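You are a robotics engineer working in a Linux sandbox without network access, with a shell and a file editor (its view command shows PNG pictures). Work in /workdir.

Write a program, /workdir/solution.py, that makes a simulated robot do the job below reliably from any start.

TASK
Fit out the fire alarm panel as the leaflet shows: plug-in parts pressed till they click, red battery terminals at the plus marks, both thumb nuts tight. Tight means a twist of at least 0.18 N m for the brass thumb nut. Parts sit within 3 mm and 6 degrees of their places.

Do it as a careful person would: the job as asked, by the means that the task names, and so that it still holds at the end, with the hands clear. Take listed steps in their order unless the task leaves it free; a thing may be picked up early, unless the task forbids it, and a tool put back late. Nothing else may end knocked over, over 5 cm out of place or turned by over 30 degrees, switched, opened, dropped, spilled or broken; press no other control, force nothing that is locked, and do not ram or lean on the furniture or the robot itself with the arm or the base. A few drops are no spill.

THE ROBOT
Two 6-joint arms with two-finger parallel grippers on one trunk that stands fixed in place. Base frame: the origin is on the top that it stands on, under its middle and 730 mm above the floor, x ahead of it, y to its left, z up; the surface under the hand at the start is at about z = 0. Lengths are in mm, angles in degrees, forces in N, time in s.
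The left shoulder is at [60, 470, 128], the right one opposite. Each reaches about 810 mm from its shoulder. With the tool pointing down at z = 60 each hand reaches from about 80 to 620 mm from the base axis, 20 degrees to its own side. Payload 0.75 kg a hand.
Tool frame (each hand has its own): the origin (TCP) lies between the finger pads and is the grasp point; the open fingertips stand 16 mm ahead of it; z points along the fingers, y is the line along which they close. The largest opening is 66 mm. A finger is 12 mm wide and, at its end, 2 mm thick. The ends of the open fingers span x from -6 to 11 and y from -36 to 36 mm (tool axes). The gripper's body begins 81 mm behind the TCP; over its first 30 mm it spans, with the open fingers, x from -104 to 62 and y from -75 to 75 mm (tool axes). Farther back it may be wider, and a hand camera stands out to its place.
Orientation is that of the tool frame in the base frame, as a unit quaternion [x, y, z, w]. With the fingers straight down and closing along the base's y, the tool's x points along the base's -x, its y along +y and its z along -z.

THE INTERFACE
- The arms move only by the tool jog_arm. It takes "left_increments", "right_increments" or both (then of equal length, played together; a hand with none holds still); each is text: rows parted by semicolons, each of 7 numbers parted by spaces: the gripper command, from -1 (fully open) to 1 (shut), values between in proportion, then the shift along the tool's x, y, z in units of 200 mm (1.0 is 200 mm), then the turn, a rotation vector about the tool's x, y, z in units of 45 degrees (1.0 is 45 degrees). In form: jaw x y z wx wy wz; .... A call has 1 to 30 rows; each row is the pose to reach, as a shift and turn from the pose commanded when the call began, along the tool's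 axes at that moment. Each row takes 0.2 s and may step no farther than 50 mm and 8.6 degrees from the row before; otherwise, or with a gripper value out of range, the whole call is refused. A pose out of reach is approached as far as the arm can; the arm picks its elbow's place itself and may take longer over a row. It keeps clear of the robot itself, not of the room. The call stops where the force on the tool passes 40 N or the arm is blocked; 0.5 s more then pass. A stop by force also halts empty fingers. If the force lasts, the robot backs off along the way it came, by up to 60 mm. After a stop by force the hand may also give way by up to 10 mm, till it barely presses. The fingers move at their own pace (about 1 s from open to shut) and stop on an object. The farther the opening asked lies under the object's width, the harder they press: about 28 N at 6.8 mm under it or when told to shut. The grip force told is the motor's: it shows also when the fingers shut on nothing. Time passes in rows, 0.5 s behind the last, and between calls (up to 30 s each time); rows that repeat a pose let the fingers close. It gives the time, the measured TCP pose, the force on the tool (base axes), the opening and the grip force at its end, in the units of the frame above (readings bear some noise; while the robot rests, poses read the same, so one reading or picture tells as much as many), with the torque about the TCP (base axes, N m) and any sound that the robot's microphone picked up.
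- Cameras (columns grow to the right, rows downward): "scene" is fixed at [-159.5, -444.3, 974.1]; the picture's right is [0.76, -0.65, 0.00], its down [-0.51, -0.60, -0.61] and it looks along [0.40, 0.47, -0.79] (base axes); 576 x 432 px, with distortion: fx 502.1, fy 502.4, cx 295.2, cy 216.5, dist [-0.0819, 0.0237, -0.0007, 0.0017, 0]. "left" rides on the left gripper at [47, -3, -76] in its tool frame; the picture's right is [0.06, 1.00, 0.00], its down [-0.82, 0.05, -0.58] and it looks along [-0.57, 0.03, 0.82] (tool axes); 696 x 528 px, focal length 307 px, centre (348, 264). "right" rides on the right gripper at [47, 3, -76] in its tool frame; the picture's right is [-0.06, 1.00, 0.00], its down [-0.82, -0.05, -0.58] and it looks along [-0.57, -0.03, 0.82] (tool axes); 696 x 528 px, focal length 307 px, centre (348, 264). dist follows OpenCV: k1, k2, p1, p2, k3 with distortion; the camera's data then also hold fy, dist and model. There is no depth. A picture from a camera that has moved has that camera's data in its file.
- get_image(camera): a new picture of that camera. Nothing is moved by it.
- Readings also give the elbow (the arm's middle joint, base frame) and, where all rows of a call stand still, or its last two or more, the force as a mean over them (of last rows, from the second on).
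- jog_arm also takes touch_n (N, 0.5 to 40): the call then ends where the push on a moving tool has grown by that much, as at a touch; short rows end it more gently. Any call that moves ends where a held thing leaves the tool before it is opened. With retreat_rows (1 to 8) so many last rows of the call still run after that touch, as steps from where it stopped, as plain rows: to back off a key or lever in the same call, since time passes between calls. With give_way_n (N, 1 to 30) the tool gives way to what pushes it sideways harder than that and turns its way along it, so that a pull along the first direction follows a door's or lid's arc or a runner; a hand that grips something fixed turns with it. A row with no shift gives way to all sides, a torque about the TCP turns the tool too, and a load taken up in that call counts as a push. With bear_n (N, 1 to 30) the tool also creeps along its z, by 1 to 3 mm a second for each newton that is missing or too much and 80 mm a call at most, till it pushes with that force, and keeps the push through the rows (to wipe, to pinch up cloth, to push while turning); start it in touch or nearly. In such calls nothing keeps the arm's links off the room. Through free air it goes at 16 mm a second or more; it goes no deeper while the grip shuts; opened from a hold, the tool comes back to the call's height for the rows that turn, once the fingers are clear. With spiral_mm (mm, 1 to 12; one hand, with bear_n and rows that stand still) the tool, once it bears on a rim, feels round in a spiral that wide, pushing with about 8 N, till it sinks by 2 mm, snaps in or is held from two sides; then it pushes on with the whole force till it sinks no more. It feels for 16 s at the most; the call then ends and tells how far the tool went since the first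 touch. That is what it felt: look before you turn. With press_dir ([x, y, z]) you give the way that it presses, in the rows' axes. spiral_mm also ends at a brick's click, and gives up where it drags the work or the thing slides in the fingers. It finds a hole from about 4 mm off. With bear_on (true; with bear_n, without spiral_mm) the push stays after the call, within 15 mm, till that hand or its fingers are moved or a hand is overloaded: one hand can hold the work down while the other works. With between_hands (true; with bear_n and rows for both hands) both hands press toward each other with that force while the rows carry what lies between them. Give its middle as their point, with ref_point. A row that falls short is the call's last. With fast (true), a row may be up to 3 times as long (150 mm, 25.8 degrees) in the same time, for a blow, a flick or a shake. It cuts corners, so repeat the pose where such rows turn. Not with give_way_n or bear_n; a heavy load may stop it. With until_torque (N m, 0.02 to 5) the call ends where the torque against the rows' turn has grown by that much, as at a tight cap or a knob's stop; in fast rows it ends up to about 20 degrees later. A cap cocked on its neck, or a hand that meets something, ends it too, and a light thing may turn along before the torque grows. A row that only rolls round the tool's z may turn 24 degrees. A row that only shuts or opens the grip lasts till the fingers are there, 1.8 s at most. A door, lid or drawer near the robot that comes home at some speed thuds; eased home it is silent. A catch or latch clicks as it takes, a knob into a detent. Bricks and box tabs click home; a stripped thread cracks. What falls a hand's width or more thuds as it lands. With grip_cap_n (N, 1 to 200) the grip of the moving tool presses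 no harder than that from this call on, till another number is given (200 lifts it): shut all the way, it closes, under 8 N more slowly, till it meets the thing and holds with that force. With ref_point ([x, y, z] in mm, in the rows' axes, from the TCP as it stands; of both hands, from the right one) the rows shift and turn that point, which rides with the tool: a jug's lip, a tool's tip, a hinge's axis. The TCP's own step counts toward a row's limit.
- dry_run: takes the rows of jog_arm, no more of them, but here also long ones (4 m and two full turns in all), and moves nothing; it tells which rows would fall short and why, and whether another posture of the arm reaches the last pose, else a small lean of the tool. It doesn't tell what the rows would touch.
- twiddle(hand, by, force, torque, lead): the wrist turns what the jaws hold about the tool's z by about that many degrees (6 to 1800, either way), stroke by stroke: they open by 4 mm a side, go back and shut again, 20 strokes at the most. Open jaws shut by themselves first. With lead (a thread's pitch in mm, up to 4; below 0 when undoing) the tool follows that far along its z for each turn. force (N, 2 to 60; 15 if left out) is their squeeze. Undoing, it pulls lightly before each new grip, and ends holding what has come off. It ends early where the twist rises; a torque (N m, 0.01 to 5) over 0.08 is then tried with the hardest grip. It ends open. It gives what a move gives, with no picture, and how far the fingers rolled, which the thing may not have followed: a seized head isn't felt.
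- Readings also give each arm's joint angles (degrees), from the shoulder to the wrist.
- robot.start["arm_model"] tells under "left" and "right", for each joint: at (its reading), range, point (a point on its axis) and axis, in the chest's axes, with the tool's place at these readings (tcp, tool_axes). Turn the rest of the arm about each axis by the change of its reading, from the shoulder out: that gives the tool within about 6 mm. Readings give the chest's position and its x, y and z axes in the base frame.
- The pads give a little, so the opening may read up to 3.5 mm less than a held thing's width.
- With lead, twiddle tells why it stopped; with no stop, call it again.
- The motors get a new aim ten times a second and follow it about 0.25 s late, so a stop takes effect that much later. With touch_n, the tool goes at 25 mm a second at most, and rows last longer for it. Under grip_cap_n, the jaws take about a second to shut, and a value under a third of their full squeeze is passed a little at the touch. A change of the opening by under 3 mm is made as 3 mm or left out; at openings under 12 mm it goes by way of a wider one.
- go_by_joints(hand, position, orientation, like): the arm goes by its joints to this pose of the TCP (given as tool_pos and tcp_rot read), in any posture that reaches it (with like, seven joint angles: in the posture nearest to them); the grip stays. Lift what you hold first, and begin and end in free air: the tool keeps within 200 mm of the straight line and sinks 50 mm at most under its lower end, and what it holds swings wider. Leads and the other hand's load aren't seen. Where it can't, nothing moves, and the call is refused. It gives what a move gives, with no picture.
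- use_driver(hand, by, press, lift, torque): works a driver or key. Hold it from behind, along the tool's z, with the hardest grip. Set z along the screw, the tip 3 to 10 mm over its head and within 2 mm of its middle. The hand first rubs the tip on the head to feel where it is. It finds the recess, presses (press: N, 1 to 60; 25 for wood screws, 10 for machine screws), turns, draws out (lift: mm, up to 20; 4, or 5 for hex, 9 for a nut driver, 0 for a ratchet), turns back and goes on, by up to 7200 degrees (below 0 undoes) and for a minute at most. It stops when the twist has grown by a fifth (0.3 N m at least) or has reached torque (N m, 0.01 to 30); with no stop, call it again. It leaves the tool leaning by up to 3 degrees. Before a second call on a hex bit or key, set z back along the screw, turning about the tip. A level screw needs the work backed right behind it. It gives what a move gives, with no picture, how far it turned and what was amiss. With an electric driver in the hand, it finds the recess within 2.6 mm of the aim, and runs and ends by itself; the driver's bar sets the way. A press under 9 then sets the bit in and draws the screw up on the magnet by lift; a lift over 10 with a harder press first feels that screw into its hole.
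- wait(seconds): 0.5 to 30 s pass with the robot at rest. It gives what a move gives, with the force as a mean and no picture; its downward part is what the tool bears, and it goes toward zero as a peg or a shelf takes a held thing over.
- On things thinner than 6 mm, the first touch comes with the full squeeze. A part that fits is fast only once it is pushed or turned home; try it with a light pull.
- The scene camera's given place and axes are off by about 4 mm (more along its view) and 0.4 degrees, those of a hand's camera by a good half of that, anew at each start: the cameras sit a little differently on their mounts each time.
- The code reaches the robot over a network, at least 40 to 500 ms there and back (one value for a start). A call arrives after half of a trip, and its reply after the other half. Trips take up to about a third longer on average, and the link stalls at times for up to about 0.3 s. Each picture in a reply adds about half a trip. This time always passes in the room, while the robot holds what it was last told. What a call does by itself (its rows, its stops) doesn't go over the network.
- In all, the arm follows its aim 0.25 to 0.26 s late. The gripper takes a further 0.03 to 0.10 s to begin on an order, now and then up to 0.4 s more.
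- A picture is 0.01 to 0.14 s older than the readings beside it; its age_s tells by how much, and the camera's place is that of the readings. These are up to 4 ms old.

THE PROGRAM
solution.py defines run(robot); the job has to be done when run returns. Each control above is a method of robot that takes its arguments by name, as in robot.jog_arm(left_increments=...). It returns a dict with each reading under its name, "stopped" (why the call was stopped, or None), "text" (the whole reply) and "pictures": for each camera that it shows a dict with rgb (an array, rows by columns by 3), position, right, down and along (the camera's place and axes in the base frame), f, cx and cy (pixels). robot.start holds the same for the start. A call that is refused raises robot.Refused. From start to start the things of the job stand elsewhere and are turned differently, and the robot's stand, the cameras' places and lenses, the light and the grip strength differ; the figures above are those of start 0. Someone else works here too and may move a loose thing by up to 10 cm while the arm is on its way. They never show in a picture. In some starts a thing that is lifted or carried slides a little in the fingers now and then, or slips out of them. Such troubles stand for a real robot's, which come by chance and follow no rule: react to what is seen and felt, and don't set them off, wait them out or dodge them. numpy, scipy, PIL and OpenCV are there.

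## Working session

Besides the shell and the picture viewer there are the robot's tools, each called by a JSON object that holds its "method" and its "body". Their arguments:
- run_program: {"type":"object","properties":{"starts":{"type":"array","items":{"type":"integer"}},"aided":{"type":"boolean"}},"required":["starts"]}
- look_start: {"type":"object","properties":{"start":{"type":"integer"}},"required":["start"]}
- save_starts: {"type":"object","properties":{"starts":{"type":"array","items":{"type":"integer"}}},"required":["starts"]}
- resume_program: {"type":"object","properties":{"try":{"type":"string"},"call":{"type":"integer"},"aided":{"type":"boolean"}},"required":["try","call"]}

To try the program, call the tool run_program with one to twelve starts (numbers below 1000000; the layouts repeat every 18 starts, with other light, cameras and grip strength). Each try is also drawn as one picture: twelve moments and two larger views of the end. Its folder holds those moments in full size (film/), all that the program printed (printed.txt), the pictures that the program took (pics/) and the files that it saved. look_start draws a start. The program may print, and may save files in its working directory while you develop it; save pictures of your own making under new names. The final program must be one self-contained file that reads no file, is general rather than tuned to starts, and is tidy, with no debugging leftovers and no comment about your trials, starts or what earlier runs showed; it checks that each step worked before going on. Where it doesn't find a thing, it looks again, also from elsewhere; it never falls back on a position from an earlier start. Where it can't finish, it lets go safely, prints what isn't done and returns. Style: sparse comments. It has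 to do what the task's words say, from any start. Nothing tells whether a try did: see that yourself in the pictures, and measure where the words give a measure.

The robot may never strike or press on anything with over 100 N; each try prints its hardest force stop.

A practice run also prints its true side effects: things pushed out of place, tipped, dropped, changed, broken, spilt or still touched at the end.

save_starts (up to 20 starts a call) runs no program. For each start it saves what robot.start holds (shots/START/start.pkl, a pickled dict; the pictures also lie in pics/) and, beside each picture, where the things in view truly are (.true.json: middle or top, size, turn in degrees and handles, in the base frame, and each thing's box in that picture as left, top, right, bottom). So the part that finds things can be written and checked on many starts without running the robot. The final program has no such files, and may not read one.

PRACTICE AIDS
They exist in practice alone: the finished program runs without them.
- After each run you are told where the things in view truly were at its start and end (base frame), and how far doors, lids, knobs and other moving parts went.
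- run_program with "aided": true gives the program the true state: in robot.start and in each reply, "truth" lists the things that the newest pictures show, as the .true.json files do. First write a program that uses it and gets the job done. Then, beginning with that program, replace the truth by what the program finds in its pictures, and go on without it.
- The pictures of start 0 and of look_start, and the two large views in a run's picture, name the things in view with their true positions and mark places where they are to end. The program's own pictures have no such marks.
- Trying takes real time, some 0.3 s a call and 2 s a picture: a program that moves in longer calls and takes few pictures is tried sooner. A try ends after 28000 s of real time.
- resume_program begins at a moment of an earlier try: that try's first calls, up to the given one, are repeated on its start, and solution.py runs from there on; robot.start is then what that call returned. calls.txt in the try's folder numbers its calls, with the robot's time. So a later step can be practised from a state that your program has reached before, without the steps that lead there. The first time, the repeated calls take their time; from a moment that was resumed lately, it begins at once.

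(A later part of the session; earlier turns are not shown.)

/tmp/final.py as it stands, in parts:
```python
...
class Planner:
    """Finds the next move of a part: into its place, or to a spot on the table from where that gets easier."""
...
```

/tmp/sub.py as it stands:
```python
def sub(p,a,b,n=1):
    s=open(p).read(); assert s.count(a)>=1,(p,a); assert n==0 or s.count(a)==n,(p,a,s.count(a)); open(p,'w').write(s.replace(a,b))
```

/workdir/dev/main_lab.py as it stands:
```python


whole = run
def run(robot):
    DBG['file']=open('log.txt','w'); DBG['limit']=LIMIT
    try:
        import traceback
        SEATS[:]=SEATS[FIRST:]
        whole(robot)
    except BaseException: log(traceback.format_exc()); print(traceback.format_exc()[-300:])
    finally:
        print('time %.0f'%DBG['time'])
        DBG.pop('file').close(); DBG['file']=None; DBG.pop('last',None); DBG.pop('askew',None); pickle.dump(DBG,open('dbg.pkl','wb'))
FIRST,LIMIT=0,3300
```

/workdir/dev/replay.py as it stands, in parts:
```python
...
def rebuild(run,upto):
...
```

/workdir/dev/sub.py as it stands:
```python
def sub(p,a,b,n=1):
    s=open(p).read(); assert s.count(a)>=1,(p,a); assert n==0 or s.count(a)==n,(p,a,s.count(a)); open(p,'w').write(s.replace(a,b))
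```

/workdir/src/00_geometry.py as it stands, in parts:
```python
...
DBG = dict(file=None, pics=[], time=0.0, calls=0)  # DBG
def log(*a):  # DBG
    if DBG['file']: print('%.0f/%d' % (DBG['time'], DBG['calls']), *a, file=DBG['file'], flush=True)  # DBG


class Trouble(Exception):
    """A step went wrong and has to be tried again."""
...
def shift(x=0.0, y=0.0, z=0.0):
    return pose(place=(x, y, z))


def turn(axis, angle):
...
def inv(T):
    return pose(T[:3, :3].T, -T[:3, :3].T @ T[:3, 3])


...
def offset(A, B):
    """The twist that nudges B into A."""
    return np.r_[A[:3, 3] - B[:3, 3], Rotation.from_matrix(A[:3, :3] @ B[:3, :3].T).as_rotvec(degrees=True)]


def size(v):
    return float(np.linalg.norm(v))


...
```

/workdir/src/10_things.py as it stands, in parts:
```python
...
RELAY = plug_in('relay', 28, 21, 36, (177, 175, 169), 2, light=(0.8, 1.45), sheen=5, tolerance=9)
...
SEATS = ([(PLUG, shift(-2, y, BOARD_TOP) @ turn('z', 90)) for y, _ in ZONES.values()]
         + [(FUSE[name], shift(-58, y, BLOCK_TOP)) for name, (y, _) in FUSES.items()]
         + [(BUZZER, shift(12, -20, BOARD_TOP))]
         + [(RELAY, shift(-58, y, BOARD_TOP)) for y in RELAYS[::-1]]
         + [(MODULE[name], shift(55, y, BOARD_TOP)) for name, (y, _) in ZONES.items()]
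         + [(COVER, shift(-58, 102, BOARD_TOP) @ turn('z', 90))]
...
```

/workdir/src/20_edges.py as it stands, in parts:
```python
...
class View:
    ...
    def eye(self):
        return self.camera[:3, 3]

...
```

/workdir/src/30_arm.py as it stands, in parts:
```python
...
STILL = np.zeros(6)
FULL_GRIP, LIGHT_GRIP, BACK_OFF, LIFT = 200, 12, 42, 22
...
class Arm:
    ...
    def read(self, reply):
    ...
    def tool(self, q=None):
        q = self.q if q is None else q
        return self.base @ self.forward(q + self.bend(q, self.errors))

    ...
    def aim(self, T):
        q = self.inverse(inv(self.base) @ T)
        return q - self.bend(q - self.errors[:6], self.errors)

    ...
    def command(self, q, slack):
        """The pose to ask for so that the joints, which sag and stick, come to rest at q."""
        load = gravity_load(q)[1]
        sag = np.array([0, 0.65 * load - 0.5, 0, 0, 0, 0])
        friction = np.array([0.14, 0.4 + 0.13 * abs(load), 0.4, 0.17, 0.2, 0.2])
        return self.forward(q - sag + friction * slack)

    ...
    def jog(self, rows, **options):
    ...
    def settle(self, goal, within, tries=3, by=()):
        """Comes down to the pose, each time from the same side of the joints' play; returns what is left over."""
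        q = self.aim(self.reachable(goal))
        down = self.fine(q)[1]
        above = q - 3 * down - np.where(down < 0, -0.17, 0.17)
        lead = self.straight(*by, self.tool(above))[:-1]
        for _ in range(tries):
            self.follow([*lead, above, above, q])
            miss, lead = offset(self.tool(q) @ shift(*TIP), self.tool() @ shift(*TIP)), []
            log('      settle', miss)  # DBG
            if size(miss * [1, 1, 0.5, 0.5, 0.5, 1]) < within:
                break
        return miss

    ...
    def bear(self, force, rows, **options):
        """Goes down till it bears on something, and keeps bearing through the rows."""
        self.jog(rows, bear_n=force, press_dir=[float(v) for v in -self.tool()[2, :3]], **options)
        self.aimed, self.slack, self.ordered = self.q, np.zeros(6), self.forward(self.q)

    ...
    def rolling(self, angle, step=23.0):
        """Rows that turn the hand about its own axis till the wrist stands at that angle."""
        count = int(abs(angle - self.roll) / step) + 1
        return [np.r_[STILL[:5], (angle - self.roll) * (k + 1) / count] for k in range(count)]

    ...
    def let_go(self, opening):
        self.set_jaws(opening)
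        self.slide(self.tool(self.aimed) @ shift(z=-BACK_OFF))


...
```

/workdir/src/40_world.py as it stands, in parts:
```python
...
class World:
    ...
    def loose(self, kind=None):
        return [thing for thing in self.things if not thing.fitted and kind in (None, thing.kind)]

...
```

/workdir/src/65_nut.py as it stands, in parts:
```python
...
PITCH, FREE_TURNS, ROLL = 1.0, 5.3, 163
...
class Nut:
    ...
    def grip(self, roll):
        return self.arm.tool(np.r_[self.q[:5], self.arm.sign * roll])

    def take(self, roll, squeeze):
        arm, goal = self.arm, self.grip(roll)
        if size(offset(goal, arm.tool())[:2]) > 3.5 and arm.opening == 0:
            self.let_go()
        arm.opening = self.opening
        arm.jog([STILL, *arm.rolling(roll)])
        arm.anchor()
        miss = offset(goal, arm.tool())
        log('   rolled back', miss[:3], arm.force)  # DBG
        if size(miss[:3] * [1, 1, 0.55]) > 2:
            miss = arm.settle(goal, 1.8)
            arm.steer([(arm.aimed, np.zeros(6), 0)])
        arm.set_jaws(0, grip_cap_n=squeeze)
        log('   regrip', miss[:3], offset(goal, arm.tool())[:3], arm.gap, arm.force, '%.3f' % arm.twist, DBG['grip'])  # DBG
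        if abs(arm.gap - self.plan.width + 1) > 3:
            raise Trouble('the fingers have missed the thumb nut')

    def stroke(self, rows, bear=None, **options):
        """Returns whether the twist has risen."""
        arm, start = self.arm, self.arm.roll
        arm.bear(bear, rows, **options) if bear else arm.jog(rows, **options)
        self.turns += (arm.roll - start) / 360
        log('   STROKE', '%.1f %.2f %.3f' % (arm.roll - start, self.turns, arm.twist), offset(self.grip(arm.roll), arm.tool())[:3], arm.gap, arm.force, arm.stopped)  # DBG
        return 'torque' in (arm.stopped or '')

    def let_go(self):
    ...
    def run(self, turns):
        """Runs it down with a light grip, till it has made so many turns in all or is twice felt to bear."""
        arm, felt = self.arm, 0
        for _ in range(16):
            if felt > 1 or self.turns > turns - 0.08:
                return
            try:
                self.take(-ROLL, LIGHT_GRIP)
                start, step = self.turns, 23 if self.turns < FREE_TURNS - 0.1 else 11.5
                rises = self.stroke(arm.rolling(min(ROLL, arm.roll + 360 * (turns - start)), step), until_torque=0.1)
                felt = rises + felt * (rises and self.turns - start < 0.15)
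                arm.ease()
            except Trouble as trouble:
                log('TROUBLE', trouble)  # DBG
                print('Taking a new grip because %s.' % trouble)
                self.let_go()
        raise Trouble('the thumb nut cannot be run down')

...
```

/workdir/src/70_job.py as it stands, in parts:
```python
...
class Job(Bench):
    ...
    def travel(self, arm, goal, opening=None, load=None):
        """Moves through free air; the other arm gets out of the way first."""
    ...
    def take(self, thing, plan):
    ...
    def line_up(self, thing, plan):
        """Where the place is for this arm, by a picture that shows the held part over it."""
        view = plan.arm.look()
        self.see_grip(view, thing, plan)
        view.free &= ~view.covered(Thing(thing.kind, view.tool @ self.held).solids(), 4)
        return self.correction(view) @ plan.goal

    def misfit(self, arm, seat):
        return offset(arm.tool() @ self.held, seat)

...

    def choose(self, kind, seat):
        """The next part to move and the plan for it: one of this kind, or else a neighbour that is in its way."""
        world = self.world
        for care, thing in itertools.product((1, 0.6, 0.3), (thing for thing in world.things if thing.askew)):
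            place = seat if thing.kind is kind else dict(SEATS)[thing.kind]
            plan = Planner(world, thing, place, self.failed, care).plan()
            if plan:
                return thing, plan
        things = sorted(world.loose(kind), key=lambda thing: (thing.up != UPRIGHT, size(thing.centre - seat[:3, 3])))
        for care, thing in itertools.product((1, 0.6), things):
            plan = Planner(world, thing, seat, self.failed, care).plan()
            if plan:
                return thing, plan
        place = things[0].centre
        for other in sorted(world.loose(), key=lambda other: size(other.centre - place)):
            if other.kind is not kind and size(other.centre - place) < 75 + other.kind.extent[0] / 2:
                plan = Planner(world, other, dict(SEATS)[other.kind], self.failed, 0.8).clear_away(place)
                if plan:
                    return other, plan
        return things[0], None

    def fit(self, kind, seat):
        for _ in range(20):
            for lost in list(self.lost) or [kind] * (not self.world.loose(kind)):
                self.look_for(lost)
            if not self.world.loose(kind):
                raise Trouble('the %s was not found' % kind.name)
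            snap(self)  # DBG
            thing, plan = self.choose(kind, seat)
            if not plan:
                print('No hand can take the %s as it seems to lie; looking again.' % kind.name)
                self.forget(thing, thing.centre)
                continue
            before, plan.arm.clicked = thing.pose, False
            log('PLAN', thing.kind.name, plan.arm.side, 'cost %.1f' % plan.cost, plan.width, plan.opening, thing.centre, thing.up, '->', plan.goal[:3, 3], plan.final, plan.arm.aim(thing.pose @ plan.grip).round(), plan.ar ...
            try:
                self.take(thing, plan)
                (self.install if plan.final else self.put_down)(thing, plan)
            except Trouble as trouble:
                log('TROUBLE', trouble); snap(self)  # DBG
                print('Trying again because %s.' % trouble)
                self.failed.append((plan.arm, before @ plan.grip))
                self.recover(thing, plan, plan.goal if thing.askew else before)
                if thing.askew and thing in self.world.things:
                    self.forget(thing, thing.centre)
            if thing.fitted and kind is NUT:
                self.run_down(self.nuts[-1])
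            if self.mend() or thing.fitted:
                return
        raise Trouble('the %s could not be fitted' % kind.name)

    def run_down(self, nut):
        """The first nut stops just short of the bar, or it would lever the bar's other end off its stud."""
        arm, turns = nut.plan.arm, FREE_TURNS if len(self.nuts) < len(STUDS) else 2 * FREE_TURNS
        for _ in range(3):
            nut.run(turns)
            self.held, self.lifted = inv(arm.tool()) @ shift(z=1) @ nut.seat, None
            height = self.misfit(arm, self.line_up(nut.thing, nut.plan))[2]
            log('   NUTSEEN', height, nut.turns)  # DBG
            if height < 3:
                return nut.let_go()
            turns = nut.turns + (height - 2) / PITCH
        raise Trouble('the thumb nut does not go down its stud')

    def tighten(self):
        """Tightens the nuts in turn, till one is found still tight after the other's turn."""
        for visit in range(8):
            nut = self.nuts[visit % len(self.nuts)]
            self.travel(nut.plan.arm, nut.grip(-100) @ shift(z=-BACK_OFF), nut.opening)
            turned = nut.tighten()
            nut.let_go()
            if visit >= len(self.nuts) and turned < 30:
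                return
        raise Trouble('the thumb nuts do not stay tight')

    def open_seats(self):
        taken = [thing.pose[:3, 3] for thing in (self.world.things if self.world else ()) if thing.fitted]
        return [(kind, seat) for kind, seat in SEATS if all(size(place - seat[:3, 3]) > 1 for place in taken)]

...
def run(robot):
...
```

View /tmp/m.png

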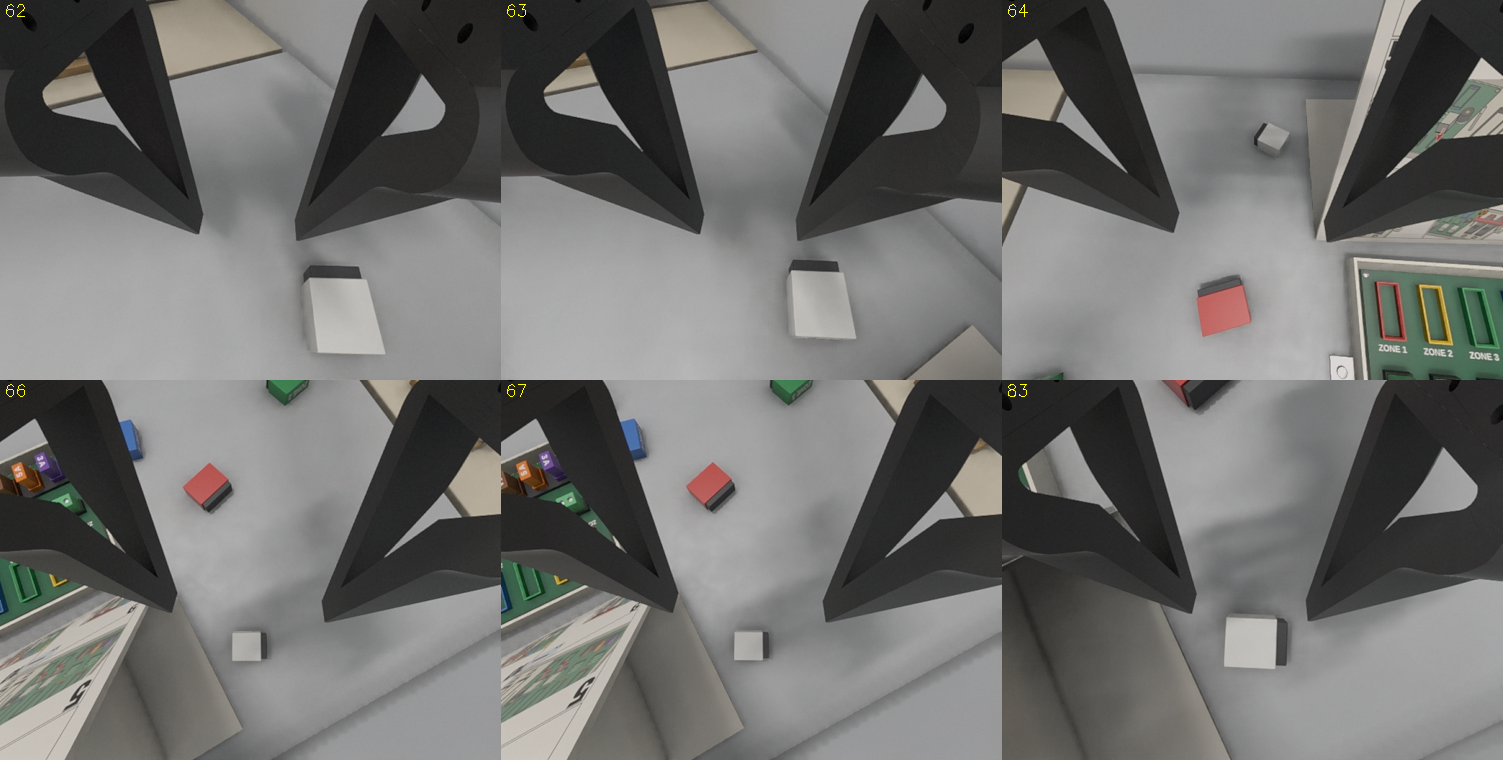

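```bash
cd /workdir && export OMP_NUM_THREADS=1 OPENBLAS_NUM_THREADS=1; python3 - <<'E'
import sys; sys.path.insert(0,'dev')
from sub import sub
f='src/65_nut.py'
sub(f,'''        arm.opening = self.opening
        arm.jog([STILL, *arm.rolling(roll)])
''','''        back = np.zeros(6)
        if arm.opening == 0:
            back[:3] = (inv(arm.ordered) @ arm.command(arm.aim(goal), 0))[:3, 3]
        arm.opening = self.opening
        arm.jog([STILL, back, *(back + row for row in arm.rolling(roll))])
''')
sub(f,"log('   rolled back', miss[:3], arm.force)  # DBG","log('   rolled back', miss[:3], arm.force, back[:3])  # DBG")
sub(f,"        if abs(arm.gap - self.plan.width + 1) > 3:\n","        if abs(arm.gap - self.plan.width + 1) > 3 or arm.tool()[2, 3] > goal[2, 3] + 6.5:\n")
sub(f,'''        arm.bear(bear, rows, **options) if bear else arm.jog(rows, **options)
        self.turns += (arm.roll - start) / 360
''','''        try:
            arm.bear(bear, rows, **options) if bear else arm.jog(rows, **options)
        finally:
            self.turns += (arm.roll - start) / 360
''')
sub(f,'''    def tighten(self):''','''    def back_off(self):
        self.take(ROLL, FULL_GRIP)
        self.stroke(self.arm.rolling(-ROLL))
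        self.let_go()

    def tighten(self):''')
sub(f,"for _ in range(16):","for _ in range(20):")
f='src/70_job.py'
s=open(f).read(); a=s.index('    def run_down('); b=s.index('    def open_seats(')
s=s[:a]+'''    def go_to(self, nut):
        self.travel(nut.arm, nut.grip(-100) @ shift(z=-BACK_OFF), nut.opening)

    def height_of(self, nut):
        """How far the nut in the fingers seems to stand over its place."""
        self.held, self.lifted = inv(nut.arm.tool()) @ shift(z=1) @ nut.seat, None
        height = self.misfit(nut.arm, self.line_up(nut.thing, nut.plan))[2]
        log('   NUTSEEN', height, nut.turns)  # DBG
        return height

    def run_down(self, nut):
        """The first nut stops just short of the bar, or it would lever the bar's other end up against the second."""
        first = self.nuts[0]
        turns = FREE_TURNS if nut is first else 2 * FREE_TURNS
        for _ in range(4):
            nut.run(turns)
            height = self.height_of(nut)
            if height > 3:
                nut.take(0, LIGHT_GRIP)
                height = min(height, self.height_of(nut))
            if height <= 3:
                return nut.let_go()
            if nut is first:
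                turns = nut.turns + (height - 2.5) / PITCH
            else:
                nut.let_go()
                self.go_to(first)
                first.back_off()
                self.go_to(nut)
        raise Trouble('the thumb nut does not go down its stud')

    def tighten(self):
        """Tightens the nuts in turn, till one is found still tight after the other's turn."""
        for visit in range(8):
            nut = self.nuts[visit % len(self.nuts)]
            self.go_to(nut)
            turned = nut.tighten()
            nut.let_go()
            if visit >= len(self.nuts) and turned < 30:
                return
        raise Trouble('the thumb nuts do not stay tight')

'''+s[b:]
open(f,'w').write(s)
sub(f,'''        for care, thing in itertools.product((1, 0.6, 0.3), (thing for thing in world.things if thing.askew)):
            place = seat if thing.kind is kind else dict(SEATS)[thing.kind]
            plan = Planner(world, thing, place, self.failed, care).plan()
            if plan:
                return thing, plan
''','''        for thing in (thing for thing in world.things if thing.askew):
            plan = self.way_out(thing, seat if thing.kind is kind else dict(SEATS)[thing.kind])
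            if plan:
                return thing, plan
''')
sub(f,'''    def choose(self, kind, seat):''','''    def way_out(self, thing, seat):
        """A plan for a part in a tight spot; if need be, the fingers meet it on the skew and pull it round."""
        true, about = thing.pose, shift(*thing.centre)
        skews = [about @ turn(axis, side * angle) @ inv(about)
                 for axis, angle in (('z', 20), ('x', 12), ('y', 12)) for side in (-1, 1)]
        for care, skew in [(care, np.eye(4)) for care in (1, 0.6, 0.3)] + list(itertools.product((0.6, 0.3), skews)):
            thing.pose = skew @ true
            plan = Planner(self.world, thing, seat, self.failed, care).plan()
            if plan:
                return plan
        thing.pose = true
        return None

    def choose(self, kind, seat):''')
sub('src/30_arm.py',"            if size(miss * [1, 1, 0.5, 0.5, 0.5, 1]) < within:\n","            if size(miss * [1, 1, 0.5, 0.5, 0.5, 1]) < within or self.force[2] > 12:\n")
E
dev/build.sh dev/main_lab.py; cat > /tmp/t.py <<'E'
import sys,time; sys.path.insert(0,'/workdir/dev')
from replay import *
j,w,D=rebuild('021_start1865',790); t=w.loose(RELAY)[0]; t.askew=True; kind,seat=j.open_seats()[0]; T0=t.pose
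t0=time.time(); p=j.way_out(t,seat); print(p and (p.cost,p.width,p.opening,offset(t.pose,T0)),time.time()-t0)
E
python3 /tmp/t.py; grep -n "PLAN brown fuse" runs/021_start1861/log.txt | cut -c1-220;  grep -B12 -m1 "was blocked" runs/021_start1861/log.txt | cut -c1-200 | head -6
```

```text
(np.float64(5.366366679428753), np.float64(36.0), np.float64(50.0), array([  5.02,  -3.71,   0.  ,   0.  ,  -0.  , -20.  ])) 5.469945430755615
220:564/222 PLAN brown fuse left cost 2.1 23.0 37.0 [135.61 362.35   6.  ] (0, 1, 0) -> [135.61 362.35   0.  ] False [ 19.  64.  31. -15. 118. -22.] [  -2.   56.   53.   37.  105. -133.]
235:595/239 PLAN brown fuse left cost 5.1 23.0 37.0 [135.61 362.35   6.  ] (0, 1, 0) -> [135.61 362.35   0.  ] False [ 19.  64.  31. -15. 118. -22.] [  -2.   56.   53.   37.  105. -133.]
246:624/253 PLAN brown fuse left cost 0.1 12.0 26.0 [135.61 362.35  10.5 ] (0, 0, 1) -> [-58.   74.   15.3] True [ 14.  30.  86.  -1.  62. -26.] [57. 30. 83. -1. 65. 56.]
556/217    press 19 [ 0.01 -0.3   0.84 -0.2   0.02  0.37] [-0.4  0.2 16.1] 
557/218    TEXT ['heard: snap']
557/218    press 23 [-0.24 -0.23 -0.54 -0.08  0.11  0.28] [ 1.2  -1.01 23.2 ] SNAP
558/219    press 27 [-0.19 -0.27 -0.6  -0.18  0.04  0.23] [ 0.3  0.6 23.9] SNAP
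564/222 PLAN brown fuse left cost 2.1 23.0 37.0 [135.61 362.35   6.  ] (0, 1, 0) -> [135.61 362.35   0.  ] False [ 19.  64.  31. -15. 118. -22.] [  -2.   56.   53.   37.  105. -133.]
564/222    way 6 1.0
```

```bash
cd /workdir; ls; wc -l src/*.py
```

```text
__pycache__
dev
old
pics
runs
shots
solution.py
src
start0
   136 src/00_geometry.py
   139 src/10_things.py
   230 src/20_edges.py
   158 src/25_detect.py
   106 src/27_held.py
   148 src/28_askew.py
   362 src/30_arm.py
   155 src/40_world.py
   248 src/50_plan.py
   123 src/60_setup.py
   119 src/65_nut.py
   499 src/70_job.py
  2423 total
```

```bash
cd /workdir; cat src/65_nut.py; cat dev/build.sh; cat dev/main_lab.py
```

```text
# ---------------------------------------------------------------- the thumb nuts

PITCH, FREE_TURNS, ROLL = 1.0, 5.3, 163
TIGHT = 0.27  # N m as read, which includes the wrist's own friction


class Nut:
    """A thumb nut on its stud, which the wrist turns stroke by stroke."""

    def __init__(self, thing, plan, seat):
        self.thing, self.plan, self.seat, self.arm = thing, plan, seat, plan.arm
        self.opening, self.turns = plan.width + 14, 0.0
        self.q = self.arm.aim(shift(z=2) @ seat @ plan.grip)

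    def grip(self, roll):
        return self.arm.tool(np.r_[self.q[:5], self.arm.sign * roll])

    def take(self, roll, squeeze):
        arm, goal = self.arm, self.grip(roll)
        if size(offset(goal, arm.tool())[:2]) > 3.5 and arm.opening == 0:
            self.let_go()
        back = np.zeros(6)
        if arm.opening == 0:
            back[:3] = (inv(arm.ordered) @ arm.command(arm.aim(goal), 0))[:3, 3]
        arm.opening = self.opening
        arm.jog([STILL, back, *(back + row for row in arm.rolling(roll))])
        arm.anchor()
        miss = offset(goal, arm.tool())
        log('   rolled back', miss[:3], arm.force, back[:3])  # DBG
        if size(miss[:3] * [1, 1, 0.55]) > 2:
            miss = arm.settle(goal, 1.8)
            arm.steer([(arm.aimed, np.zeros(6), 0)])
        arm.set_jaws(0, grip_cap_n=squeeze)
        log('   regrip', miss[:3], offset(goal, arm.tool())[:3], arm.gap, arm.force, '%.3f' % arm.twist, DBG['grip'])  # DBG
        if abs(arm.gap - self.plan.width + 1) > 3 or arm.tool()[2, 3] > goal[2, 3] + 6.5:
            raise Trouble('the fingers have missed the thumb nut')

    def stroke(self, rows, bear=None, **options):
        """Returns whether the twist has risen."""
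        arm, start = self.arm, self.arm.roll
        try:
            arm.bear(bear, rows, **options) if bear else arm.jog(rows, **options)
        finally:
            self.turns += (arm.roll - start) / 360
        log('   STROKE', '%.1f %.2f %.3f' % (arm.roll - start, self.turns, arm.twist), offset(self.grip(arm.roll), arm.tool())[:3], arm.gap, arm.force, arm.stopped)  # DBG
        return 'torque' in (arm.stopped or '')

    def let_go(self):
        self.arm.set_jaws(self.opening)
        self.arm.anchor()
        self.arm.slide(self.arm.tool() @ shift(z=-BACK_OFF))

    def start(self):
        """Turns it on under a light push; a light pull then tells whether the thread has caught."""
        arm = self.arm
        for _ in range(3):
            try:
                self.stroke(arm.rolling(ROLL, 15), 4, until_torque=0.15)
                arm.ease()
                height = arm.tool()[2, 3]
                for _ in range(4):
                    arm.push(-7)
                    log('   pull', arm.tool()[2, 3] - height, arm.force)  # DBG
                    if arm.tool()[2, 3] > height + 3:
                        return False
                arm.ease()
                return True
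            except Trouble as trouble:
                log('TROUBLE', trouble)  # DBG
                print('Taking a new grip because %s.' % trouble)
                self.take(-ROLL, FULL_GRIP)
        raise Trouble('the thumb nut does not catch its thread')

    def run(self, turns):
        """Runs it down with a light grip, till it has made so many turns in all or is twice felt to bear."""
        arm, felt = self.arm, 0
        for _ in range(20):
            if felt > 1 or self.turns > turns - 0.08:
                return
            try:
                self.take(-ROLL, LIGHT_GRIP)
                start, step = self.turns, 23 if self.turns < FREE_TURNS - 0.1 else 11.5
                rises = self.stroke(arm.rolling(min(ROLL, arm.roll + 360 * (turns - start)), step), until_torque=0.1)
                felt = rises + felt * (rises and self.turns - start < 0.15)
                arm.ease()
            except Trouble as trouble:
                log('TROUBLE', trouble)  # DBG
                print('Taking a new grip because %s.' % trouble)
                self.let_go()
        raise Trouble('the thumb nut cannot be run down')

    def back_off(self):
        self.take(ROLL, FULL_GRIP)
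        self.stroke(self.arm.rolling(-ROLL))
        self.let_go()

    def tighten(self):
        """Turns it with a firm grip till the twist is well over the measure; returns the degrees that this took."""
        arm, start = self.arm, self.turns
        for attempt in range(12):
            try:
                self.take(-100, FULL_GRIP)
                if not self.stroke(arm.rolling(45, 5), until_torque=0.17):
                    continue
                arm.ease()
                place, twists = arm.tool()[:2, 3], [0]
                while len(twists) < 40 and size(arm.tool()[:2, 3] - place) < 3.5:
                    self.stroke([np.r_[STILL[:5], 2.5]] * 3)
                    twists.append(arm.twist)
                    if np.mean(twists[-2:]) > max(TIGHT - 0.007 * attempt, 0.23):
                        print('Thumb nut tightened with %.2f N m.' % np.mean(twists[-2:]))
                        return 360 * (self.turns - start)
            except Trouble as trouble:
                log('TROUBLE', trouble)  # DBG
                print('Taking a new grip because %s.' % trouble)
                self.let_go()
        raise Trouble('a thumb nut does not get tight')


#!/bin/bash
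# build.sh main.py  -> solution.py with debug lines
cat /workdir/src/*.py $1 > /workdir/solution.py; python3 -m py_compile /workdir/solution.py


whole = run
def run(robot):
    DBG['file']=open('log.txt','w'); DBG['limit']=LIMIT
    try:
        import traceback
        SEATS[:]=SEATS[FIRST:]
        whole(robot)
    except BaseException: log(traceback.format_exc()); print(traceback.format_exc()[-300:])
    finally:
        print('time %.0f'%DBG['time'])
        DBG.pop('file').close(); DBG['file']=None; DBG.pop('last',None); DBG.pop('askew',None); pickle.dump(DBG,open('dbg.pkl','wb'))
FIRST,LIMIT=0,3300
```

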